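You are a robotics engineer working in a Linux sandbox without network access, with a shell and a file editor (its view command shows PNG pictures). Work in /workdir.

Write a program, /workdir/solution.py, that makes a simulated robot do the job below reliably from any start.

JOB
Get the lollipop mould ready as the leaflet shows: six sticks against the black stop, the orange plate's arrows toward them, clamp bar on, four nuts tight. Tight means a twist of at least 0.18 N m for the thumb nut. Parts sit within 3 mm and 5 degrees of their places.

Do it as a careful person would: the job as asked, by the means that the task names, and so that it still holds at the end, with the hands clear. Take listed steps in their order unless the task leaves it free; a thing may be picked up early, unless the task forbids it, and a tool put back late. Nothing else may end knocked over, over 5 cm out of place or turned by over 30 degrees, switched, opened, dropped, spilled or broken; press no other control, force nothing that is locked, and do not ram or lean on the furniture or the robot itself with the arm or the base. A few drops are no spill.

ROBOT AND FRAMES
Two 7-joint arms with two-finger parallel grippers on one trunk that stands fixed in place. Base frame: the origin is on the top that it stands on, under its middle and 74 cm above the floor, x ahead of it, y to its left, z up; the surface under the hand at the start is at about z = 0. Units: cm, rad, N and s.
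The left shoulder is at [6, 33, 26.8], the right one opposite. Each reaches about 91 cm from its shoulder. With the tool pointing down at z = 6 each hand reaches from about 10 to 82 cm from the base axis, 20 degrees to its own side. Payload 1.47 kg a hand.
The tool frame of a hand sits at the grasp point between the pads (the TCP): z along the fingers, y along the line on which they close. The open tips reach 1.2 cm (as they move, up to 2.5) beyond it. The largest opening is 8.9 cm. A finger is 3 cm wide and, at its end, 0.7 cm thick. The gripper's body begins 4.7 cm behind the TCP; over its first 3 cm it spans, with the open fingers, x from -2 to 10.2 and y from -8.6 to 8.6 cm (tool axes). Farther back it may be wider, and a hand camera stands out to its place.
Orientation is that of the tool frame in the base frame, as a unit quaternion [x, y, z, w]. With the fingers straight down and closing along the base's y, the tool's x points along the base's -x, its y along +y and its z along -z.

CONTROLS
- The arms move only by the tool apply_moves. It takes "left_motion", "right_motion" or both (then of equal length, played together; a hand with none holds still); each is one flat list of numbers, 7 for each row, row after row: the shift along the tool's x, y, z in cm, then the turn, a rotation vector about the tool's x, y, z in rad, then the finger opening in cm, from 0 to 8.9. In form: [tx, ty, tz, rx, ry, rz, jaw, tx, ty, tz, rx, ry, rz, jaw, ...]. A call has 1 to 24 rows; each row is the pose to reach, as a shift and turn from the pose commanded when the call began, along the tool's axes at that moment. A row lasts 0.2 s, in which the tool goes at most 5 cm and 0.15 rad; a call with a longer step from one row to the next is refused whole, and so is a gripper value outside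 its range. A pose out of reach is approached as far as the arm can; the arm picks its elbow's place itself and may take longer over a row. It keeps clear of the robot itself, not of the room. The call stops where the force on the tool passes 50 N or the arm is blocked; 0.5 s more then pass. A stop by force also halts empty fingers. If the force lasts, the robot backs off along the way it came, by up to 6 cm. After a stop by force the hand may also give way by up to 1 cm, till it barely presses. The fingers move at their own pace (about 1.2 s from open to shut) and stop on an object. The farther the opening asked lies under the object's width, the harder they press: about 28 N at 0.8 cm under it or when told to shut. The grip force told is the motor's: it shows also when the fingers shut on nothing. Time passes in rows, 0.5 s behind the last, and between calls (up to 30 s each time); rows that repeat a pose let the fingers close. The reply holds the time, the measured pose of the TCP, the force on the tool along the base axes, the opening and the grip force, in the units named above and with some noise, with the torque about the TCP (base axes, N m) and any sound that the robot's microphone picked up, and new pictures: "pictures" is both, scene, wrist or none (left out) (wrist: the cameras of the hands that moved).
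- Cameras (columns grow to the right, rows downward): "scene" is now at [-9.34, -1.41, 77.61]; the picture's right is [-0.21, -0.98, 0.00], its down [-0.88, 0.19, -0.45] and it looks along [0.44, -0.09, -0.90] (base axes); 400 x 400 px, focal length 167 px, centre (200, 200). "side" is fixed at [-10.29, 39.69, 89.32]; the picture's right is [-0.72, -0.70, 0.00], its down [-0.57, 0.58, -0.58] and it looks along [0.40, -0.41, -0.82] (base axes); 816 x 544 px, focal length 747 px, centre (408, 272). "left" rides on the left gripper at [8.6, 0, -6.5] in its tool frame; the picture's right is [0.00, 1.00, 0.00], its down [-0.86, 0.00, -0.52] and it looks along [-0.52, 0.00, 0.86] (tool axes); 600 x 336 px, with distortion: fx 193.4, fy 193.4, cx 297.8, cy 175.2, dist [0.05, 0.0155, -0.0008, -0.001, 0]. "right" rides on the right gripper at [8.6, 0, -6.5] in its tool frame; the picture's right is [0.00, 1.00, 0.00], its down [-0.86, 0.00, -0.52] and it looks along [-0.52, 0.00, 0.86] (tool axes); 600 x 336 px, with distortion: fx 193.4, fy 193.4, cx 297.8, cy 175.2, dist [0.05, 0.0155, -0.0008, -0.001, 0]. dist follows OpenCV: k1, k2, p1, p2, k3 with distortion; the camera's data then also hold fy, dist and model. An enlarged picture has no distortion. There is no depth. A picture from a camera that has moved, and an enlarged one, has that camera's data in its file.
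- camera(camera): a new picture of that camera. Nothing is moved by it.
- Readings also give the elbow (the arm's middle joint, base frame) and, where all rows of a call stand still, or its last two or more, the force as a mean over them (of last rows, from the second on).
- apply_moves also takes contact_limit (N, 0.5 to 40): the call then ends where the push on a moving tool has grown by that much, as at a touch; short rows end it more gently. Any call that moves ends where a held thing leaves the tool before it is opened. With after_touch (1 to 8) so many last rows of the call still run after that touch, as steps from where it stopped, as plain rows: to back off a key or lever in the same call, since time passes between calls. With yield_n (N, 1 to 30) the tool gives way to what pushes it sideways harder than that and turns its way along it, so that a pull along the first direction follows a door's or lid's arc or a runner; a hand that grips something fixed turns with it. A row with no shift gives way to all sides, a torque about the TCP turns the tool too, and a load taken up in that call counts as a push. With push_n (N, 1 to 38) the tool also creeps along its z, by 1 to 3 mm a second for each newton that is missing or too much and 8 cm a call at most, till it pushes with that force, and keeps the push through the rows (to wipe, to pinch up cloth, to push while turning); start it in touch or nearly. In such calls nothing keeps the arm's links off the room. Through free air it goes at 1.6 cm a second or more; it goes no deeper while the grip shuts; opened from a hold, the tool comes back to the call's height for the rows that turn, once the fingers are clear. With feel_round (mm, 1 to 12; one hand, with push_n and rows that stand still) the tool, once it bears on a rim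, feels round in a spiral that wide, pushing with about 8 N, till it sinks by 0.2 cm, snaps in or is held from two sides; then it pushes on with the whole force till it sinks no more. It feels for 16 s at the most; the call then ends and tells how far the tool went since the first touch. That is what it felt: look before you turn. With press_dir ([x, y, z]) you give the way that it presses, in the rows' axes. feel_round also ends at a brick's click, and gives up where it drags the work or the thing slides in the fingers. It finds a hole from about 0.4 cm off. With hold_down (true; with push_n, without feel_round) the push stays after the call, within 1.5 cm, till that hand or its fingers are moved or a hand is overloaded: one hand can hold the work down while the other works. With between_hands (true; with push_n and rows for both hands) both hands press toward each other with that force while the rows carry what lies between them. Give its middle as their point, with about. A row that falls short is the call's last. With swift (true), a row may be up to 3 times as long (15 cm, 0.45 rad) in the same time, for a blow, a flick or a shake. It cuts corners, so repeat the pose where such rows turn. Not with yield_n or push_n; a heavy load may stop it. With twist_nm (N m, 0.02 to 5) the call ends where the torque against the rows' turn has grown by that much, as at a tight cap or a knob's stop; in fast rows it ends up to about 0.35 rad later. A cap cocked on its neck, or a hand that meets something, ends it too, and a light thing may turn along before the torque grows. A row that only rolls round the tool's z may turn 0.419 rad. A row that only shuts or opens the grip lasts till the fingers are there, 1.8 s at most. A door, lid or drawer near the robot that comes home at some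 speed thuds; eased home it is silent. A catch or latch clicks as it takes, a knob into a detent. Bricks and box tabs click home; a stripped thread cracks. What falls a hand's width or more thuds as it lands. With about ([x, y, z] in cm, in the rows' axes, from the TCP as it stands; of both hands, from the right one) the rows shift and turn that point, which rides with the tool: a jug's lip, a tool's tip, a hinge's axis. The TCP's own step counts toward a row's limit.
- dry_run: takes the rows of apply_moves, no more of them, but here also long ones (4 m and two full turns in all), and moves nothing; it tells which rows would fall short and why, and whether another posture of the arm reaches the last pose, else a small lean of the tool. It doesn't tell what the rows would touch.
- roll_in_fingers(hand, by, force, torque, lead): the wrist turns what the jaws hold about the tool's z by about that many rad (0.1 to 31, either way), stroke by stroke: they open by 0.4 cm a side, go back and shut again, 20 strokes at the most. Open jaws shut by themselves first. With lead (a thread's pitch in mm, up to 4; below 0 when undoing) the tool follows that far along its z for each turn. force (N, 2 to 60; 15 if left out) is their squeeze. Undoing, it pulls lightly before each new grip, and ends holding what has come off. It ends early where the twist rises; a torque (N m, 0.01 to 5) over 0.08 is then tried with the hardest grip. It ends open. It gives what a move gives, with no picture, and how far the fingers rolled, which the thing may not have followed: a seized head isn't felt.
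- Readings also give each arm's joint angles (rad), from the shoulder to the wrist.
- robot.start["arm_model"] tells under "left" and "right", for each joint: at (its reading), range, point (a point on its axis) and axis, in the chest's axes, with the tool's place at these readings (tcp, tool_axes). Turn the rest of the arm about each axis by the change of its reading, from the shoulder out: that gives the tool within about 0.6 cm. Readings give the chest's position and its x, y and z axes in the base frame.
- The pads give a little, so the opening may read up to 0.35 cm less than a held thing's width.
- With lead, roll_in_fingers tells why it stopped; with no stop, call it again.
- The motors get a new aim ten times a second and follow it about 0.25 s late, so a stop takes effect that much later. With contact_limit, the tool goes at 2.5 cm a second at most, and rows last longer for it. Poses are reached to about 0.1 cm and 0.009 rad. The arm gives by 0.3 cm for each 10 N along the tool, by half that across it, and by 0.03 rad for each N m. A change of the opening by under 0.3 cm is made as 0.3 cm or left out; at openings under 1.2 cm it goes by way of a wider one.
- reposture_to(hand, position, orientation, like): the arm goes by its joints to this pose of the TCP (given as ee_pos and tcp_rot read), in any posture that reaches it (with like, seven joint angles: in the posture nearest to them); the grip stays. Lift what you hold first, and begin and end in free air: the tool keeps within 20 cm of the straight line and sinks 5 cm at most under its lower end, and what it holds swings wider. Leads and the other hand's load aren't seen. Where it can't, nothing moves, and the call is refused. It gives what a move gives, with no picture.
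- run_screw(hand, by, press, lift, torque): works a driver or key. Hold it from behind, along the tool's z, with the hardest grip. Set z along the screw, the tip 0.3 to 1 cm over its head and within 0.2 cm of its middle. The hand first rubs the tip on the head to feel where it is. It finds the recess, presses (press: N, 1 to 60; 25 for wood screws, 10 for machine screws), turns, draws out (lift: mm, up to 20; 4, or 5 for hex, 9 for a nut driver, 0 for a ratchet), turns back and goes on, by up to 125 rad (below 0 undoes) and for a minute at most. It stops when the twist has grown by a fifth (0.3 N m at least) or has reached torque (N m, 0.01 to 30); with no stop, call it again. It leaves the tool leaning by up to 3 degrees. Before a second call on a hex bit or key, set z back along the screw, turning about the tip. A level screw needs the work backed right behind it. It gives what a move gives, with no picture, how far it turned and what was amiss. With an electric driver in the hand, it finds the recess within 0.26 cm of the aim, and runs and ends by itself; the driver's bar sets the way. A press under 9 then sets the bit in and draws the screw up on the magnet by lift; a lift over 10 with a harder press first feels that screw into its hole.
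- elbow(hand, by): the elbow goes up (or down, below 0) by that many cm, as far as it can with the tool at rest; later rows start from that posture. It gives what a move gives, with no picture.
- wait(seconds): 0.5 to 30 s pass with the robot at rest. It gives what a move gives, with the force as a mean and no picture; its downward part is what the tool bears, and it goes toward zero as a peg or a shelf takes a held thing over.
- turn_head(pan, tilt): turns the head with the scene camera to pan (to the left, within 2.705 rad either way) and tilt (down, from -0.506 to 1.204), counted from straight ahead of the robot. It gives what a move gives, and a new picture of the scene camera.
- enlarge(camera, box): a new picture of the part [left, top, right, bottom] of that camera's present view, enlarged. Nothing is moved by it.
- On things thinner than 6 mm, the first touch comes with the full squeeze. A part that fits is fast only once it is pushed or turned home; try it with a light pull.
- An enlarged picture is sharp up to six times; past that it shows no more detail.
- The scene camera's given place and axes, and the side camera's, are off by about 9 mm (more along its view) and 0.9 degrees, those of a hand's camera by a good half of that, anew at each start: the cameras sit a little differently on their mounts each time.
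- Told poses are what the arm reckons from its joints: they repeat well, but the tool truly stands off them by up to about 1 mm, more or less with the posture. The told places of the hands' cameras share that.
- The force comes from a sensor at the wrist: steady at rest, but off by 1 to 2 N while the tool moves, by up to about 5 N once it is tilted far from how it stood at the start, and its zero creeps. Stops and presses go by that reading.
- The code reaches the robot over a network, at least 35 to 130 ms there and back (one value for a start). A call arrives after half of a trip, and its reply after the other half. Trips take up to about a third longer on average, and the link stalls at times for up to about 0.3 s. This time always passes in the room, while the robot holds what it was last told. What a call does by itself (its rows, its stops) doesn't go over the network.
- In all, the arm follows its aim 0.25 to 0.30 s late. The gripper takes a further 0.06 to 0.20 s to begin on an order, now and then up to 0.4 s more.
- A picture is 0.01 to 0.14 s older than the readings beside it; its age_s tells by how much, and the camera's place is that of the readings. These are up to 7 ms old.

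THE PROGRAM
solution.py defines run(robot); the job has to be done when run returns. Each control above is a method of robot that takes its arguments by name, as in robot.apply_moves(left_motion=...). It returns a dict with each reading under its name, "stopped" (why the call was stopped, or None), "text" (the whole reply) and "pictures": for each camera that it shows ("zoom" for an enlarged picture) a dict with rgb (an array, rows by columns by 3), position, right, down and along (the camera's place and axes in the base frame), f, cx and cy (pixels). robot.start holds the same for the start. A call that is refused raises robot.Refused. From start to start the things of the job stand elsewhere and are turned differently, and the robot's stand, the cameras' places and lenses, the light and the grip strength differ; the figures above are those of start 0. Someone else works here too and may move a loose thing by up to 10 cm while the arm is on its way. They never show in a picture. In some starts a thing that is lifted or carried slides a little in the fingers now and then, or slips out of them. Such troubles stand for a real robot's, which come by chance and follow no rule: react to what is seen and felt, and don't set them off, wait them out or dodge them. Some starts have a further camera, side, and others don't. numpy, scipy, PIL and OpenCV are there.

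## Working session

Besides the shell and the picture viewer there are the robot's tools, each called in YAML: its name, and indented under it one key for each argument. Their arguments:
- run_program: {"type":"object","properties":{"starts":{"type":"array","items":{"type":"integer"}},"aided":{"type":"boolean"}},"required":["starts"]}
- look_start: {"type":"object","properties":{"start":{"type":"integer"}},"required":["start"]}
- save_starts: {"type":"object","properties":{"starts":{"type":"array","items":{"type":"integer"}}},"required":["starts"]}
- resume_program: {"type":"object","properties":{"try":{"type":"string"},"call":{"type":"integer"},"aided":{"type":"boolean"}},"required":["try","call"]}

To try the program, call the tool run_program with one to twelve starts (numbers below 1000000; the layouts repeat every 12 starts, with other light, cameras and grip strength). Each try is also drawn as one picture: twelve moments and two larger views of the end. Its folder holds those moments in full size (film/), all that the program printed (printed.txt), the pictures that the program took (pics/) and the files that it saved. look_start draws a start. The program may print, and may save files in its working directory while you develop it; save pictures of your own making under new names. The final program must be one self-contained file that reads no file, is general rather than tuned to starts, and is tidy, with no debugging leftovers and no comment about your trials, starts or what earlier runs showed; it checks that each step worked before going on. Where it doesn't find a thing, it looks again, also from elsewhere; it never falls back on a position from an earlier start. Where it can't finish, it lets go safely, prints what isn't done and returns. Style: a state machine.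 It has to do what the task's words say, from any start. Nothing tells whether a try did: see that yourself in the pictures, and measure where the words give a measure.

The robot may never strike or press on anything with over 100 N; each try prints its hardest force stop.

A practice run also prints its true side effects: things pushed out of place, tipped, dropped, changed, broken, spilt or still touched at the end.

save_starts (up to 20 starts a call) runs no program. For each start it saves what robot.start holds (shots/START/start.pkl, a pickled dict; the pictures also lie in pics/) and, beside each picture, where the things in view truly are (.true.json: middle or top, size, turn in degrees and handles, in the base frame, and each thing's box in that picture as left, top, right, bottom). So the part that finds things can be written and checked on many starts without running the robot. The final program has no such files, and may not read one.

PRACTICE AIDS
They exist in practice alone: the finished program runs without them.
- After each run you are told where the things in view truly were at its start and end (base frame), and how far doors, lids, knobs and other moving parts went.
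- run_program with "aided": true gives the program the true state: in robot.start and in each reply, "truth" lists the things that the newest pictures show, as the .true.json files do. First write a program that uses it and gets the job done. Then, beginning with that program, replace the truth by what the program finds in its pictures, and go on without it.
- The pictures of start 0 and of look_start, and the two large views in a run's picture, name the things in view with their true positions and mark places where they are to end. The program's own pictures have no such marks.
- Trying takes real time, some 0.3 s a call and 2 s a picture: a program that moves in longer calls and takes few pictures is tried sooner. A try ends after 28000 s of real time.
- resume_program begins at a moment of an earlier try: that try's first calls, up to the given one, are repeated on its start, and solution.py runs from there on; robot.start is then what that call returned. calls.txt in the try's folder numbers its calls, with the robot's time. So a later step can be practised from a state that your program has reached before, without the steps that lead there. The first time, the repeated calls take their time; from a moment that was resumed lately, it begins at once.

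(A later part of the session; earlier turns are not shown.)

```bash
cd /workdir; cat src/c_vision.py src/d_parts.py
```

```text
# -------------------------------------------------------------------------------------- vision

TABLE_TINT = np.array([0.75, 1, 0.835])


def told_camera(picture):
    axes = np.array([picture["right"], picture["down"], picture["along"]]).T
    return pose(picture["position"], turn_of(axes))


def fingertip(opening):
    """How far the fingertips stand beyond the TCP."""
    return np.interp(opening, [0, 2, 3, 4.5, 6, 7.5, 8.9], [2.45, 2.54, 2.52, 2.39, 2.14, 1.76, 1.22])


def ramp(value, zero, one):
    return np.clip((value - zero) / (one - zero), 0, 1)


def sample(image, pixels):
    """The image's colours at an array of pixel places."""
    where = [pixels[..., 1], pixels[..., 0]]
    return np.stack([map_coordinates(image[..., channel], where, order=1, mode="nearest")
                     for channel in range(3)], -1)


def balanced(rgb):
    """The picture without its colour cast, in units of the green table's brightness."""
    rgb = rgb.astype(np.float32) + 1
    shares = rgb / rgb[..., 1:2]
    table = (shares[..., 0] < 0.83) & (shares[..., 2] < 0.97) & (rgb[..., 1] > 25)
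    if table.sum() < 200:
        return rgb / np.median(rgb)
    return rgb * TABLE_TINT / np.median(shares[table], 0) / np.median(rgb[table][:, 1])


def colours(rgb):
    """How much each pixel of a plan looks like each material, from 0 to 1."""
    red, green, blue = np.moveaxis(balanced(rgb), -1, 0)
    table = ramp((green - red) / (green + 0.1), 0.07, 0.14) * ramp(green / (blue + 0.01), 0.92, 1.0)
    warm = (red - blue) / (red + blue + 0.2)
    yellow = (green - blue) / (np.abs(red - blue) + 0.01)
    neutral = (1 - table) * ramp(warm, 0.22, 0.12)
    cream = (255 * ramp(np.where(neutral > 0.5, warm, -1), -0.15, 0.15)).astype(np.uint8)
    creamier = 0.3 / 255 * (cream.astype(float) - cv2.medianBlur(cream, 15))
    return {"any": 1 - table,
            "cream": neutral * ramp(red, 0.9, 1.4) * ramp(creamier, 0.008, 0.025),
            "black": neutral * ramp(green, 0.75, 0.55),
            "orange": ramp(warm, 0.35, 0.5) * ramp(yellow, 0.75, 0.65),
            "brass": ramp(warm, 0.25, 0.4) * ramp(yellow, 0.56, 0.66)}


class View:
    """An enlarged picture of a hand's camera, with the tool's pose at that time."""

    def __init__(self, picture, tool, mount, opening):
        self.rgb, self.focal = picture["rgb"], picture["f"]
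        self.centre = np.array([picture["cx"], picture["cy"]]) - 0.5
        self.size = np.array(self.rgb.shape[1::-1])
        self.tool, self.mount, self.opening = tool, mount, opening
        self.tone = cv2.GaussianBlur(self.rgb.astype(np.float32) / 255, (0, 0), 0.8)
        tip, inner = fingertip(opening), opening / 2 - 0.1
        self.screens = [(tool, (-4, -6, -15), (4, 6, -4.3))]
        for side in (-1, 1):
            for thickness, end in ((1.1, tip + 0.1), (3.0, tip - 2.6)):
                y = sorted([side * inner, side * (inner + thickness)])
                self.screens.append((tool, (-1.7, y[0], -5), (1.7, y[1], end)))

    @property
    def camera(self):
        return self.tool @ self.mount

    def project(self, points):
        local = apply(inverse(self.camera), points)
        return self.focal * local[..., :2] / np.maximum(local[..., 2:], 0.1) + self.centre

    def shows(self, points, boxes=()):
        """Which points lie in the picture, with no finger or box (pose, low, high) before them."""
        pixels = self.project(points)
        shown = np.all((pixels > 3) & (pixels < self.size - 4), -1)
        for frame, low, high in [*self.screens, *boxes]:
            eye = apply(inverse(frame), self.camera[:3, 3])
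            rays = apply(inverse(frame), points) - eye + 1e-9
            a, b = (np.array(low) - eye) / rays, (np.array(high) - eye) / rays
            enter, leave = np.minimum(a, b).max(-1), np.maximum(a, b).min(-1)
            shown &= ~((enter < np.minimum(leave, 0.995) - 0.002) & (leave > 0))
        return shown

    def plan(self, low, high, height, scale):
        """The level patch between two corners seen from straight above, and what of it shows."""
        x, y = (np.arange(a, b, 1 / scale) for a, b in zip(low, high))
        points = np.stack(np.broadcast_arrays(x[None], y[:, None], height), -1)
        pixels = self.project(points).astype(np.float32)
        return cv2.remap(self.rgb, pixels, None, cv2.INTER_LINEAR), self.shows(points), points

    def edge_strength(self, pixels, normals, reach):
        """Contrast across each normal, at every half pixel out to the reach."""
        steps = np.arange(-reach - 0.5, reach + 0.6, 0.5)
        across = pixels[:, None] + steps[None, :, None] * normals[:, None]
        sideways = normals[:, None, ::-1] * (-1, 1)
        tones = np.mean([sample(self.tone, across + k * sideways) for k in (-1.5, 0, 1.5)], 0)
        brightness = tones.mean((1, 2))[:, None] + 0.02
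        return np.linalg.norm(tones[:, 2:] - tones[:, :-2], axis=-1) / (2 * np.sqrt(brightness))


def line(a, b, spacing=0.5):
    """Edge samples: rows of a point and the edge's direction there."""
    a, b = np.array(a, float), np.array(b, float)
    count = max(2, round(np.linalg.norm(b - a) / spacing))
    shares = (np.arange(count)[:, None] + 0.5) / count
    return np.c_[a + (b - a) * shares, np.tile(unit(b - a), (count, 1))]


def circle(centre, radius, count, span=np.pi):
    angles = span * (2 * (np.arange(count) + 0.5) / count - 1)
    out = np.c_[np.cos(angles), np.sin(angles), 0 * angles]
    return np.c_[np.array(centre) + radius * out, np.cross((0, 0, 1), out)]


def rectangle(x, y, z, spacings=(0.25, 0.6)):
    return np.vstack([line((x[0], end, z), (x[1], end, z), spacings[0]) for end in y]
                     + [line((side, y[0], z), (side, y[1], z), spacings[1]) for side in x])


def moved(rows, by):
    return np.c_[apply(by, rows[:, :3]), rows[:, 3:] @ by[:3, :3].T]


class Shape:
    """What a rigid thing looks like: fixed edges, round rods, and boxes that hide things."""

    def __init__(self, edges, rods=(), boxes=()):
        self.edges, self.rods, self.boxes = np.vstack(edges), list(rods), list(boxes)

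    def joined(self, other, place):
        return Shape([self.edges, moved(other.edges, place)],
                     self.rods + [(moved(axis, place), radius) for axis, radius in other.rods],
                     self.boxes + other.solid(place))

    def outline(self, eye):
        """The edges, with the rods' outlines as they are seen from the eye."""
        rows = [self.edges]
        for axis, radius in self.rods:
            side = np.cross(axis[:, 3:], eye - axis[:, :3])
            lift = np.minimum(radius / np.linalg.norm(side, axis=1, keepdims=True), 1)
            toward = lift * np.cross(unit(side), axis[:, 3:])
            aside = np.sqrt(1 - lift ** 2) * unit(side)
            rows += [np.c_[axis[:, :3] + radius * (toward + sign * aside), axis[:, 3:]]
                     for sign in (-1, 1)]
        return np.vstack(rows)

    def solid(self, place):
        return [(place @ frame, low, high) for frame, low, high in self.boxes]


class Fit:
    """Moves a shape, within a spread of its guessed pose, onto the edges in some views.

    The spread is the doubt in x, y, z and in the turns about them, in the shape's own axes.
    The support is the share of the visible outline that ends up on an edge.
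    """

    def __init__(self, shape, guess, spread, views, hidden_by=()):
        self.shape, self.views, self.hidden_by = shape, views, list(hidden_by)
        self.guess, self.spread = guess, np.array(spread) + 1e-6
        self.change, self.support = np.zeros(6), 0.0
        for share in (1, 0.5, 0.25):
            self.search(share)
        for reach in (4, 3, 2, 2):
            self.polish(reach)

    @property
    def place(self):
        return self.guess @ pose(self.change[:3], self.change[3:])

    def samples(self, view):
        """The visible outline: its points, their normals in the picture, and how they shift."""
        place = self.place
        relative = inverse(view.camera) @ place
        rows = self.shape.outline(inverse(relative)[:3, 3])
        rows = rows[view.shows(apply(place, rows[:, :3]), self.shape.solid(place) + self.hidden_by)]
        points, directions = np.split(moved(rows, relative), 2, 1)
        plane = np.cross(points, directions)
        plane /= np.linalg.norm(plane[:, :2], axis=1, keepdims=True)
        slope = view.focal * plane / points[:, 2:] @ relative[:3, :3]
        return (apply(place, rows[:, :3]), plane[:, :2], np.c_[slope, np.cross(rows[:, :3], slope)])

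    def probe(self, reach=None, share=1):
        """The contrast across every sample, out to the reach or as far as the spread may take it."""
        found = [self.samples(view) for view in self.views]
        shifts = np.vstack([entry[2] for entry in found])
        if reach is None:
            sway = np.linalg.norm(shifts * self.spread * share, axis=1)
            reach = int(np.clip(1.3 * np.percentile(np.r_[sway, 0], 90), 2, 80))
        strength = np.vstack([view.edge_strength(view.project(points), normals, reach)
                              for view, (points, normals, _) in zip(self.views, found)])
        return strength, shifts, reach

    def search(self, share):
        """Tries many changes at once and keeps the one that puts most samples on edges."""
        strength, shifts, reach = self.probe(share=share)
        if reach <= 2 or len(strength) < 10:
            return
        merit = maximum_filter1d(strength / (strength + 0.04), 1 + 2 * (reach // 5), axis=1)
        merit = gaussian_filter1d(merit, 1 + reach / 6, axis=1)
        tries = np.random.default_rng(0).uniform(-1, 1, (3000, 6)) * self.spread * share
        tries[0] = 0
        columns = np.clip(np.rint(2 * (tries @ shifts.T + reach)), 0, 4 * reach).astype(int)
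        self.change += tries[np.argmax(merit[np.arange(len(merit)), columns].mean(1))]

    def polish(self, reach):
        """Robust least squares on the nearest clear edge of each sample."""
        strength, shifts, _ = self.probe(reach)
        self.support = 0.0
        if len(strength) < 10:
            return
        steps = np.linspace(-reach, reach, strength.shape[1])
        best = 1 + np.argmax((strength * np.exp(-0.5 * (steps / reach) ** 2))[:, 1:-1], 1)
        before, peak, after = (strength[np.arange(len(best)), best + k] for k in (-1, 0, 1))
        bend = np.minimum(before - 2 * peak + after, -1e-9)
        offsets = steps[best] + 0.5 * np.clip(0.5 * (before - after) / bend, -1, 1)
        clear = ramp(peak, 0.01, 0.025) * (np.abs(offsets) < reach - 0.1)
        step = np.zeros(6)
        for _ in range(6):
            weights = clear / (1 + ((offsets - shifts @ step) / (reach / 4)) ** 2)
            normal = shifts.T @ (weights[:, None] * shifts) + np.diag(self.spread ** -2)
            step = np.linalg.solve(normal, shifts.T @ (weights * offsets)
                                   - self.change * self.spread ** -2)
        self.change += step
        self.support = np.mean(clear * ramp(np.abs(offsets - shifts @ step), 1.5, 0.7))


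def true_mount(fits, told):
    """The camera's pose on the hand and the mould's pose that agree with all single-view fits."""
    sights = []
    for fit in fits:
        view = fit.views[0]
        points = fit.samples(view)[0][::4]
        sights.append((view.tool, apply(inverse(fit.place), points),
                       unit(apply(inverse(view.camera), points))))
    guess = flat((*fits[0].place[:2, 3], 0), yaw_of(fits[0].place))
    spread = np.array([0.6, 0.6, 1, 0.01, 0.01, 0.01, 9, 9, 0.05, 0.002, 0.002, 1])

    def poses(x):
        return told @ pose(x[:3], x[3:6]), guess @ pose(x[6:9], x[9:])

    def misfit(x):
        mount, place = poses(x)
        errors = [unit(apply(inverse(tool @ mount) @ place, points)) - rays
                  for tool, points, rays in sights]
        return np.r_[np.vstack(errors).ravel() / 0.005, x / spread]

    result = least_squares(misfit, np.zeros(12), x_scale=spread)
    return (*poses(result.x), 0.005 * np.sqrt(np.mean(result.fun[:-12] ** 2)))


def best_fit(shape, guess, usual, unusual, views, hidden_by=()):
    """The fit within the usual spread, unless one within the unusual spread is clearly better."""
    fit = Fit(shape, guess, usual, views, hidden_by)
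    clearly = 0.1 if len(views) == 1 else 0.03
    if fit.support + clearly >= 1:
        return fit
    other = Fit(shape, guess, unusual, views, hidden_by)
    return other if other.support > fit.support + clearly else fit


def spot(view, part, height):
    """Level poses, best first, of patches at that height with the part's size and colour."""
    width, length = part.size
    scale = 3 if length > 20 else 6
    reach = 1.5 * (view.camera[2, 3] - height)
    middle = view.tool[:2, 3]
    rgb, shown, points = view.plan(np.maximum(middle - reach, (-10, -80)),
                                   np.minimum(middle + reach, (62, 80)), height, scale)
    likeness = np.where(shown, colours(rgb)[part.colour], 0.3).astype(np.float32)
    half = int(scale * (np.hypot(width, length) / 2 + 1.5))
    grid = np.stack(np.meshgrid(*[np.arange(-half, half + 1) / scale] * 2), -1)
    best, best_yaw = np.zeros(shown.shape), np.zeros(shown.shape)
    for yaw in np.radians(np.arange(-90, 90, 3 if width != length else 180)):
        local = np.abs(grid @ flat((0, 0, 0), yaw)[:2, :2])
        beyond = ((local - (width / 2, length / 2)).max(-1) if width != length
                  else np.linalg.norm(local, axis=-1) - width / 2)
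        core = ramp(beyond, 0.5 / scale, -0.5 / scale)
        ring = (beyond > 0.3) & (beyond < 1.5)
        score = cv2.filter2D(likeness, -1, core / core.sum() - ring / ring.sum(),
                             borderType=cv2.BORDER_CONSTANT)
        best_yaw[score > best] = yaw
        best = np.maximum(best, score)
    places = []
    while best.max() > part.least_score and len(places) < 12:
        peak = np.unravel_index(np.argmax(best), best.shape)
        places.append(flat(points[peak], best_yaw[peak]))
        local = np.abs(apply(inverse(places[-1]), points)[..., :2])
        best[(local < 0.8 * np.array(part.size) + 0.5).all(-1)] = 0
    return places


def sightings(views, part):
    """Fits of the part wherever two views agree that it lies on or just above the table."""
    eyes = [view.camera[:3, 3] for view in views]
    first, second = (spot(view, part, part.rest_height + part.middle) for view in views)
    found = []
    for a in first:
        for b in second:
            rays = np.c_[a[:3, 3] - eyes[0], eyes[1] - b[:3, 3]]
            shares = np.linalg.lstsq(rays, eyes[1] - eyes[0], rcond=None)[0]
            miss = np.linalg.norm(eyes[0] + rays @ shares - eyes[1])
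            place = eyes[0] + shares[0] * rays[:, 0] - (0, 0, part.middle)
            if (miss > 0.5 + part.size[1] / 20 or not -3 < place[2] < 6
                    or abs(np.sin(yaw_of(a) - yaw_of(b))) > 0.15):
                continue
            height = np.clip(place[2], 0, part.rest_height + 1)
            place = eyes[0] + rays[:, 0] * (height + part.middle - eyes[0][2]) / rays[2, 0]
            guess = flat((*place[:2], height), yaw_of(a))
            fit = max((best_fit(part, spun(guess, turn), part.spread(1.2, 1.2),
                                part.spread(1.2, 2, tilt=0.2), views) for turn in part.sides),
                      key=lambda fit: fit.support)
            if (fit.support > 0.55 and fit.place[2, 3] + part.middle < 4
                    and all(gap(fit.place, other.place) > 1 for other in found)):
                found.append(fit)
    return found

# --------------------------------------------------------------------------------------- parts
# Every part has its long axis along y and its origin in the middle of its underside; a stick's
# origin lies on its axis.  In the mould's frame x runs from the black stop to the cavities.

SLOTS = 4.0 * (np.arange(6) - 2.5)
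STUDS = [(3.9, 13.1), (-3.9, -13.1), (3.9, -13.1), (-3.9, 13.1)]
STUD_TOP = 3.9
STOP_FACE = -5.9
THREAD_PITCH = 0.1


class Part(Shape):
    """A kind of thing: its looks, and how it is handled."""

    least_score = 0.55      # How well a patch of colour has to match its outline.
    sides = (0,)            # Turns that keep its outline but change its looks.
    turns = (0, np.pi)      # Turns that make no difference.
    leans = (0,)            # Leans of the hand with which it can be held.
    rest_height = 0.0       # Where its origin usually is before it is picked up.
    tip_height = 0.25       # Where the fingertips go, above its origin.
    corner_shift = 1.6      # How far a leaning pad's lower corner is moved toward its middle.
    off_centre = 0.0        # How far from its middle it is held, to bring its near end into view.
    room = 1.2              # How much wider than the part the fingers open to take it.

    def __init__(self, size, bottom, top, edges, rods=(), boxes=()):
        super().__init__(edges, rods, [(pose(), low, high) for low, high in boxes])
        self.size, self.bottom, self.top, self.middle = size, bottom, top, (bottom + top) / 2

    def spread(self, across, up, tilt=0.0):
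        """Doubt in all six ways, leaving out the turns that do not show."""
        width, length = self.size
        return (across, across, up, min(tilt, 3 / length), tilt * (width > 1),
                across / length * (width != length))

    def corners(self, place, spare=0.0):
        x, y = np.array(self.size) / 2 + spare
        return apply(place, [(a, b, c) for a in (-x, x) for b in np.linspace(-y, y, 7)
                             for c in (self.bottom, self.top)])

    def hull(self, place):
        x, y = np.array(self.size) / 2 + 0.1
        return place, (-x, -y, self.bottom), (x, y, self.top)

    def grips(self):
        """Poses of the tool in the part's frame; a leaning pad holds it by its lower corner."""
        for lean in self.leans:
            along = self.corner_shift * np.sin(lean) + self.off_centre * max(0, 1 - lean / 0.4)
            tips = (0, -along, self.tip_height + 1.5 * abs(np.sin(lean)))
            tool = downward(tips, np.pi / 2, lean) @ pose((0, 0, -fingertip(self.size[0])))
            yield from (flat((0, 0, 0), side) @ tool for side in self.sides)


class Mould(Part):
    name, colour, sides = "mould", "any", (0, np.pi)

    def __init__(self):
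        edges = [rectangle((-6.39, -5.95), (-11.48, 11.48), 2.46, (0.15, 0.8)),
                 line((6.7, -14.5, 2), (6.7, 14.5, 2), 0.6),
                 line((-6.48, -14.4, 1.03), (-6.48, 14.4, 1.03), 0.6)]
        boxes = [((1.1, -14.5, 0), (6.7, 14.5, 2)), ((-6.4, -11.5, 0), (-5.95, 11.5, 2.46))]
        for y in (-1, 1):
            edges += [line((1.1, 14.5 * y, 2), (6.7, 14.5 * y, 2), 0.35),
                      line((-2.4, 14.39 * y, 1.03), (0.5, 14.39 * y, 1.03), 0.3),
                      line((-6.48, 14.39 * y, 1.03), (-5.3, 14.39 * y, 1.03), 0.3)]
        for ends in zip(np.r_[-14.3, SLOTS + 0.495], np.r_[SLOTS - 0.495, 14.3]):
            edges += [rectangle((-4.77, -3.03), ends, 2.28, (0.35, 0.6)),
                      line((1.11, ends[0], 2), (1.11, ends[1], 2), 0.6)]
            boxes.append(((-4.77, ends[0], 0), (-3.03, ends[1], 2.28)))
        for y in SLOTS:
            edges.append(circle((3.9, y, 2), 1.595, 20, 2.7))
            edges += [line((1.11, y + side, 2), (2.3, y + side, 2), 0.35) for side in (-0.31, 0.31)]
        edges += [circle((x, y, STUD_TOP), 0.19, 8) for x, y in STUDS]
        super().__init__((13.2, 29), 0, 2.4, edges, boxes=boxes)


class Stick(Part):
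    name, colour, least_score = "stick", "cream", 0.6
    rest_height, tip_height, room = 1.9, -0.55, 1.5
    leans, corner_shift = (0, 0.3, -0.3), 0.5

    def __init__(self):
        ends = [moved(circle((0, 0, 0), 0.24, 7, 0.6),
                      spun(pose((0, end, 0), (np.pi / 2, 0, 0)), side * np.pi / 2))
                for end in (-5, 5) for side in (-1, 1)]
        super().__init__((0.5, 10), -0.25, 0.25, ends, [(line((0, -4.8, 0), (0, 4.8, 0), 0.3), 0.25)],
                         [((-0.16, -4.99, -0.17), (0.16, 4.99, 0.17))])


class Strip(Part):
    """A flat part with a hole for a stud at either end."""

    leans, rest_height = (0, 0.3, 0.5), 1.4

    def __init__(self, width, thickness, cavities=()):
        x, y = (-width / 2, width / 2), (-14.48, 14.48)
        edges = [rectangle(x, y, thickness, (0.15, 0.6)), rectangle(x, y, 0, (0.3, 0.9))]
        edges += [circle((0, end, thickness), 0.375, 12) for end in (-13.1, 13.1)]
        edges += [circle((0, middle, thickness), 1.6, 20) for middle in cavities]
        super().__init__((width, 29), 0, thickness, edges,
                         boxes=[((x[0], y[0], 0), (x[1], y[1], thickness))])


class Plate(Strip):
    """Its arrows lie along its -x edge and point that way."""

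    name, colour, least_score = "orange plate", "orange", 0.35
    sides, turns = (0, np.pi), (0,)

    def __init__(self):
        super().__init__(5.6, 1.0, SLOTS)

    def by_arrows(self, place, views):
        """The pose itself or its half turn, whichever puts the arrows on the dark marks."""
        reds = []
        for turn in self.sides:
            marks = apply(spun(place, turn), [(-2.1, y, self.top) for y in SLOTS])
            reds.append(np.median(np.concatenate(
                [sample(view.tone, view.project(marks[view.shows(marks)]))[:, 0] for view in views])))
        if not min(reds) < 0.85 * max(reds):
            raise Trouble("the plate's arrows cannot be made out")
        return spun(place, self.sides[np.argmin(reds)])


class Bar(Strip):
    name, colour = "clamp bar", "black"
    tip_height, off_centre = 0.17, 4.2

    def __init__(self):
        super().__init__(1.78, 0.7)


class Nut(Part):
    name, colour = "nut", "brass"
    turns, leans, room = np.radians(np.arange(0, 360, 15)), (0, -0.3, 0.3, -0.5, 0.5), 1.3

    def __init__(self):
        super().__init__((2.5, 2.5), 0, 1.5, [circle((0, 0, 1.5), 1.2, 40), circle((0, 0, 1.5), 0.33, 20)],
                         boxes=[((-1.1, -1.1, 0), (1.1, 1.1, 1.45))])


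MOULD, STICK, PLATE, BAR, NUT = Mould(), Stick(), Plate(), Bar(), Nut()
STUD = Shape([circle((0, 0, 0), 0.19, 16)], [(line((0, 0, -0.8), (0, 0, -0.15), 0.06), 0.25)])
```

```bash
cd /workdir; cat src/e_arm.py src/f_driver.py
```

```text
# ----------------------------------------------------------------------------------------- arm

WIDE_OPEN = 8.9
CRUISE_HEIGHT = 12.0    # Of the TCP, for moves by the joints, which may sag on the way.
CARRY_HEIGHT = 8.6      # Of the TCP, for guided moves: a load just clears the studs.
SWINGS = (0, 0.9, -0.9, 1.7, -1.7)
PARKED = np.array([-2.3, 0.05, 1.5, 2.25, 0, 0.85, -0.5])    # The shoulder's motor faces outward.


class Arm:
    """One arm with its gripper and camera."""

    def __init__(self, robot, side):
        self.robot, self.side = robot, side
        self.sign = 1 if side == "left" else -1
        self.chain = Chain(robot.start["arm_model"][side], np.array(robot.start["chest position"]))
        self.read(robot.start)
        self.aim = self.tool                        # The commanded pose; the tool scatters round it.
        self.jaw, self.still = WIDE_OPEN, False
        self.resting = self.chain.links(self.q)     # Where it is while the other arm works.
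        self.other = None
        self.mould = None
        self.load = []
        self.lens = robot.start["pictures"][side]
        self.told_mount = inverse(self.tool) @ told_camera(self.lens)
        self.mount = self.told_mount.copy()
        self.calibrated = False

    def read(self, reply):
        turn = Rotation.from_quat(reply[self.side + "_tcp_rot"]).as_rotvec()
        self.tool = pose(reply[self.side + "_ee_pos"], turn)
        self.q = np.array(reply[self.side + "_joint angles"])
        self.width = reply[self.side + "_grip_width"]
        self.force = np.array(reply[self.side + "_contact_force"])
        self.torque = np.array(reply[self.side + "_wrist_torque"])
        return reply

    # Planning

    def margin(self, q, ends=None):
        """1 for a comfortable posture, 0 at a joint's limit or at an obstacle."""
        foot = (self.chain.forward(q)[2] @ CAMERA_FOOT)[:, :3]
        floor = 2.2
        if self.mould is not None:
            over = np.all(np.abs(apply(inverse(self.mould), foot)[:, :2]) < (9, 17), 1)
            floor = np.where(over, 4.6, floor)
        room = self.chain.clearance(q, MAST + self.other.resting, self.load, ends)
        return np.min([self.chain.slack(q) / 0.25, room / 3, (foot[:, 2] - floor) / 1.5], 0).clip(max=1)

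    def postures(self, goals):
        """Postures for each goal with each swing of the elbow, and their margins."""
        seeds = np.array([self.chain.seed(goal, swing) for goal in goals for swing in SWINGS])
        q, reached = self.chain.solve(np.repeat(goals, len(SWINGS), 0), seeds)
        scores = np.where(reached, self.margin(q) - 0.03 * np.abs(q[:, 2]), -9)
        return q.reshape(len(goals), -1, 7), scores.reshape(len(goals), -1)

    def rate(self, goals):
        """The best posture for each goal, and its margin (below 0 where there is none).

        A goal low over the table also has to leave room for the way down to it.
        """
        q, scores = self.postures(goals)
        above = [raised(goal, max(0, CRUISE_HEIGHT - goal[2, 3])) for goal in goals]
        scores = np.minimum(scores, self.postures(above)[1])
        return q[np.arange(len(q)), scores.argmax(1)], scores.max(1)

    def first_good(self, goals):
        """The earliest goal that is comfortable to reach, or else the best one."""
        scores = np.minimum(self.rate(goals)[1], 0.6)
        return goals[np.argmax(scores - 1e-3 * np.arange(len(goals)))]

    def polar(self, tool, q):
        """Radius, bearing, height, roll and lean; the roll is unwrapped like the last joint."""
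        bearing = self.chain.bearing(tool[:3, 3])
        roll = self.chain.sense * (np.pi - q[6])
        roll += wrap(yaw_of(tool) - bearing - roll)
        return np.array([np.hypot(*(tool[:2, 3] - self.chain.shoulder[:2])), bearing, tool[2, 3],
                         roll, lean_of(tool)])

    def arc(self, stops):
        """Poses, a row apart, that swing round the shoulder through the polar stops."""
        def tool_at(radius, bearing, height, roll, lean):
            place = self.chain.shoulder[:2] + radius * np.array([np.cos(bearing), np.sin(bearing)])
            return downward((*place, height), bearing + roll, lean)

        poses = []
        for a, b in zip(stops, stops[1:]):
            out, around, up, roll, lean = b - a
            length = np.linalg.norm([out, around * max(a[0], b[0]), up])
            count = int(np.ceil(max(length / 4.5, np.hypot(around + roll, lean) / 0.135) - 0.02))
            poses += [tool_at(*stop) for stop in np.linspace(a, b, count + 1)[1:]]
        return poses

    def is_clear(self, q, goal):
        """Whether a way through these postures is free, or no tighter than its own ends."""
        margins = self.margin(np.vstack([self.q, q]), [self.tool[:3, 3], goal[:3, 3]])
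        return margins.min() > min(0.1, margins[0] - 0.1, margins[-1] - 0.1)

    def in_reach(self, poses):
        """Asks the robot itself whether it can follow the poses from where it stands."""
        poses = np.array(poses)
        if len(poses) > 24:
            poses = poses[np.linspace(0, len(poses) - 1, 24).astype(int)]
        reply = self.robot.dry_run(**{self.side + "_motion": self.rows(poses, self.jaw)})
        return "short" not in reply["text"]

    # Moving

    def rows(self, poses, jaw):
        steps = inverse(self.aim) @ np.array(poses)
        turns = turn_of(steps)
        for last, turn in zip(turns, turns[1:]):
            other_way = turn - 2 * np.pi * unit(turn)
            if np.linalg.norm(other_way - last) < np.linalg.norm(turn - last):
                turn[:] = other_way
        return np.c_[steps[:, :3, 3], turns, np.full(len(steps), jaw)].ravel().tolist()

    def send(self, rows, **options):
        """Plays rows and tells why they were stopped, if they were."""
        reply = self.read(self.robot.apply_moves(**{self.side + "_motion": rows}, **options))
        pivot = pose(options.get("about", (0, 0, 0)))
        self.aim = self.aim @ pivot @ pose(rows[-7:-4], rows[-4:-1]) @ inverse(pivot)
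        if reply["stopped"] or not self.is_at(self.aim):
            self.aim = self.tool
        self.jaw, self.still = rows[-1], False
        return reply["stopped"]

    def settle(self):
        """Lets the arm come to rest, and takes up any drift between its aim and its pose."""
        if not self.still:
            self.read(self.robot.wait(seconds=0.5))
            self.aim, self.still = between(self.aim, self.tool, 0.3), True

    def follow(self, poses, jaw=None, **options):
        """Goes through the poses; tells whether it got to the last one unhindered."""
        for part in np.array_split(np.array(poses), (len(poses) + 21) // 22):
            stopped = self.send(self.rows(part, self.jaw if jaw is None else jaw), **options)
            if stopped or not self.is_at(part[-1]):
                return False
        return True

    def is_at(self, goal):
        return gap(self.tool, goal) < 0.7 and angle_between(self.tool, goal) < 0.04

    def straight(self, goals, step=4.0):
        poses = []
        for a, b in zip([self.aim, *goals], goals):
            count = int(max(gap(a, b) / step, angle_between(a, b) / 0.135)) + 1
            poses += [between(a, b, share) for share in np.arange(1, count + 1) / count]
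        return poses

    def move(self, *goals, jaw=None):
        """Straight moves through free air."""
        if not self.follow(self.straight(goals), jaw):
            raise Trouble(f"the {self.side} hand was stopped on its way")

    def feel(self, goal, force, step=0.15):
        """A slow straight move that ends at a touch; tells whether there was one."""
        return not self.follow(self.straight([goal], step), contact_limit=force)

    def rise(self, height):
        if self.aim[2, 3] < height - 0.5:
            self.move(raised(self.aim, height - self.aim[2, 3]))

    def fingers(self, jaw):
        if abs(jaw - self.jaw) > 0.01:
            self.send([0, 0, 0, 0, 0, 0, jaw])

    def glide(self, goal, posture, onward):
        """A guided move, low and level: direct, or by open ground where the hand turns freely."""
        start, end = self.polar(self.tool, self.q), self.polar(goal, posture)
        top = max(start[2], end[2], CARRY_HEIGHT)
        up, over = np.r_[start[:2], top, start[3:]], np.r_[end[:2], top, end[3:]]
        hub = [28, np.clip((start[1] + end[1]) / 2, -0.9, 0.9), top]
        if min(start[2], end[2]) > CARRY_HEIGHT - 0.5:
            up, over = start, end
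        for stops in ([up, over], [up, np.r_[hub, start[3:]], np.r_[hub, end[3:]], over]):
            poses = self.arc([start, *stops, end])[:-1] + [goal]
            q, reached = self.chain.solve(np.array(poses),
                                          np.linspace(self.q, posture, len(poses) + 1)[1:])
            if reached.all() and self.is_clear(q, goal) and self.in_reach(poses + onward):
                if not self.follow(poses):
                    raise Trouble(f"the {self.side} hand was stopped on its way")
                return True
        return False

    def swing(self, goal, posture):
        """A move by the joints, which also settles where the elbow goes."""
        self.rise(CRUISE_HEIGHT)
        above = raised(goal, max(0, CRUISE_HEIGHT - goal[2, 3]))
        end = self.chain.solve(above[None], posture[None])[0][0]
        first, last = (np.array([self.chain.sense * np.clip(self.chain.bearing(tool[:3, 3]), -1, 1),
                                 -0.5, 0, 2.45, 0, 1.2, q[6]])
                       for tool, q in ((self.tool, self.q), (goal, end)))
        for stops in ([end], [(first + last) / 2, end], [first, end], [last, end], [first, last, end]):
            way = np.vstack([np.linspace(a, b, 16) for a, b in zip([self.q] + stops, stops)])
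            if (self.is_clear(way, above) and self.chain.forward(way)[2][:, 2, 3].min() > CARRY_HEIGHT
                    and all(self.reposture(stop) for stop in stops[:-1]) and self.reposture(end, above)):
                if not self.is_at(goal):
                    self.move(goal)
                return True
        return False

    def reposture(self, posture, goal=None):
        goal = self.chain.forward(posture[None])[2][0] if goal is None else goal
        try:
            reply = self.read(self.robot.reposture_to(
                hand=self.side, position=goal[:3, 3].tolist(), like=posture.tolist(),
                orientation=Rotation.from_matrix(goal[:3, :3]).as_quat().tolist()))
        except self.robot.Refused:
            return False
        self.aim, self.still = self.tool, False
        if reply["stopped"] or not self.is_at(goal):
            raise Trouble(f"the {self.side} hand was stopped on its way")
        return True

    def travel(self, goal, onward=(), posture=None):
        """Takes the tool to the goal, in a posture from which it can go on through the onward poses."""
        onward = list(onward)
        if posture is None:
            q, scores = self.postures([goal] + onward)
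            if scores.min(0).max() < 0:
                raise Trouble(f"the {self.side} hand cannot get to {goal[:3, 3].round(1)}")
            posture = q[0, scores.min(0).argmax()]
        near = gap(self.tool, goal) < 15 and np.abs(posture - self.q)[:6].max() < 0.8
        guided = bool(self.load) or near
        if not (guided and self.glide(goal, posture, onward) or self.swing(goal, posture)
                or not guided and self.glide(goal, posture, onward)):
            raise Trouble(f"the {self.side} hand finds no way to {goal[:3, 3].round(1)}")

    def park(self):
        if np.abs(self.q - PARKED).max() > 0.5:
            goal = self.chain.forward(PARKED[None])[2][0]
            if not self.swing(goal, PARKED):
                self.travel(downward(goal[:3, 3], self.chain.bearing(goal[:3, 3])))
                self.swing(goal, PARKED)
        self.resting = self.chain.links(self.q)

    # Looking

    def camera_at(self, target, distance, yaw, lean):
        """The tool pose from which the camera looks straight at the target."""
        tool = downward((0, 0, 0), yaw, lean)
        return shifted(tool, np.array(target) - apply(tool @ self.mount, (0, 0, distance)))

    def look(self, points=None):
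        """A picture that just takes in the points; without points, a wide one."""
        self.settle()
        height, width = self.lens["rgb"].shape[:2]
        size = np.array([width, height])
        middle, span = size / 2, 0.85
        if points is not None:
            local = apply(inverse(self.tool @ self.mount), points)
            rays = np.clip(local[:, :2] / np.maximum(local[:, 2:], 0.1), -2, 2)
            rays *= 1 + self.lens.get("dist", [0])[0] * np.sum(rays ** 2, 1, keepdims=True)
            pixels = np.clip(self.lens["f"] * rays + (self.lens["cx"], self.lens["cy"]), 0, size)
            middle = (pixels.min(0) + pixels.max(0)) / 2
            span = np.clip(1.1 * np.max(np.ptp(pixels, axis=0) / size), 1 / 6, 1)
        corner = np.clip(middle - span * size / 2, 0, size - span * size)
        box = np.r_[corner, corner + span * size].round().astype(int).tolist()
        picture = self.robot.enlarge(camera=self.side, box=box)["pictures"]["zoom"]
        self.tool = told_camera(picture) @ inverse(self.told_mount)
        return View(picture, self.tool, self.mount, self.width)

    def look_twice(self, points):
        """Pictures of the points from here and from a step aside, which tell their height."""
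        first = self.look(points)
        sides = np.array([self.aim @ pose((0, y, 0)) for y in (5, -5)])
        q, reached = self.chain.solve(sides, np.array([self.q, self.q]))
        self.move(sides[np.argmax(np.where(reached, self.margin(q), -9))])
        return [first, self.look(points)]

# ------------------------------------------------------------------------------------ screwing

NUT_SEAT = 3.0          # Height of a tight nut's underside.
TIGHT = 0.2             # N m; the job asks for 0.18.


class Driver:
    """Turns a nut about its stud with strokes of the hand, from the first yaw to the last."""

    def __init__(self, arm, foot, lean, first, last, posture):
        self.arm, self.foot, self.lean = arm, foot.copy(), lean
        self.first, self.sweep, self.posture = first, first - last, posture
        self.grip = list(NUT.grips())[NUT.leans.index(lean)]
        self.turned = 0.0
        self.slack_twist = 0.0

    @staticmethod
    def sweeps(arm, foot, lean):
        """Stretches (first yaw, last yaw, first posture) through which the hand can turn there."""
        grip = list(NUT.grips())[NUT.leans.index(lean)]
        yaws = -np.arange(0, 2 * np.pi, np.pi / 18)
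        q, scores = arm.postures([flat((*foot[:2], NUT_SEAT), yaw) @ grip for yaw in yaws])
        for swing in range(len(SWINGS)):
            ring = np.roll(q[:, swing], -1, 0) - q[:, swing]
            good = scores[:, swing] > 0.3
            onward = np.tile(good & np.roll(good, -1) & (np.abs(ring).max(1) < 0.45), 2)
            for start in np.flatnonzero(onward[:len(yaws)] & ~np.roll(onward, 1)[:len(yaws)]):
                steps = min(np.argmin(onward[start:]), 28)
                if steps >= 3:
                    yield yaws[start], yaws[start] - steps * np.pi / 18, q[start, swing]

    def tool_at(self, turned):
        return flat(self.foot, self.first - turned) @ self.grip

    def turn_rows(self, angle, jaw, sink=0.0, step=None):
        """Rows that turn clockwise about the stud, and the point that they turn about."""
        to_tool = inverse(self.arm.aim)
        axis = to_tool[:3, :3] @ (0, 0, -1) if self.lean else np.array([0, 0, 1.0])
        count = int(abs(angle) / (step or (0.14 if self.lean else 0.4))) + 1
        shares = np.arange(1, count + 1)[:, None] / count
        rows = np.c_[shares * sink * axis, shares * angle * axis, np.full(count, jaw)]
        return rows.ravel().tolist(), apply(to_tool, self.foot).tolist()

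    def twist(self):
        """The torque with which the nut resists, about its stud."""
        lever = (self.arm.tool[:3, 3] - self.foot) / 100
        return (self.arm.torque + np.cross(lever, self.arm.force))[2] - self.slack_twist

    def angle(self):
        """How far the hand is into its stroke."""
        middle = self.sweep / 2
        return middle + wrap(yaw_of(self.tool_at(middle)) - yaw_of(self.arm.tool))

    def regrip(self):
        """Opens, goes back to the start of the stroke and shuts on the nut again."""
        arm, opening = self.arm, NUT.size[0] + 1.0
        arm.fingers(opening)
        if self.angle() > 0.05:
            rows, about = self.turn_rows(-self.angle(), opening)
            arm.send(rows, about=about)
        if gap(arm.aim, self.tool_at(0)) > 0.05 or angle_between(arm.aim, self.tool_at(0)) > 0.02:
            arm.move(self.tool_at(0))
        self.slack_twist += self.twist()
        arm.fingers(NUT.size[0] - 0.9)
        if abs(arm.width - NUT.size[0]) > 0.3:
            raise Trouble("the fingers did not find the nut on its stud")

    def stroke(self, angle, limit, step=None):
        """Turns the held nut on; tells whether it met resistance."""
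        before = self.angle()
        sink = THREAD_PITCH * angle / (2 * np.pi) * (self.foot[2] > NUT_SEAT - 0.1)
        rows, about = self.turn_rows(angle, self.arm.jaw, sink, step)
        stopped = self.arm.send(rows, about=about, twist_nm=limit)
        turned = self.angle() - before
        self.turned += turned
        self.foot[2] -= sink * turned / angle
        return bool(stopped)

    def run_down(self):
        arm = self.arm
        arm.fingers(NUT.size[0] + NUT.room)
        arm.travel(raised(self.tool_at(0), 3.5), [self.tool_at(0)], self.posture)
        arm.move(raised(self.tool_at(0), 1.6))
        if arm.feel(self.tool_at(0), 5, step=0.3):
            raise Trouble("the fingers met something on the way down")
        if self.lean:
            self.sweep = min(self.sweep, 3.2)
        while self.sweep > 0.4 and not arm.in_reach(
                [self.tool_at(turned) for turned in np.linspace(0, self.sweep, 16)[1:]]):
            self.sweep -= 0.3
        while self.turned < 9 * 2 * np.pi:
            self.regrip()
            if self.stroke(self.sweep, 0.1):
                return
        raise Trouble("the nut does not take its thread")

    def tighten(self):
        for _ in range(30):
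            if self.twist() >= TIGHT:
                self.arm.fingers(NUT.size[0] + 1.0)
                return
            if self.angle() > self.sweep - 0.1:
                self.regrip()
            self.stroke(min(0.25, self.sweep - self.angle()), max(0.05, TIGHT + 0.03 - self.twist()), 0.05)
        raise Trouble("the nut does not get tight")
```

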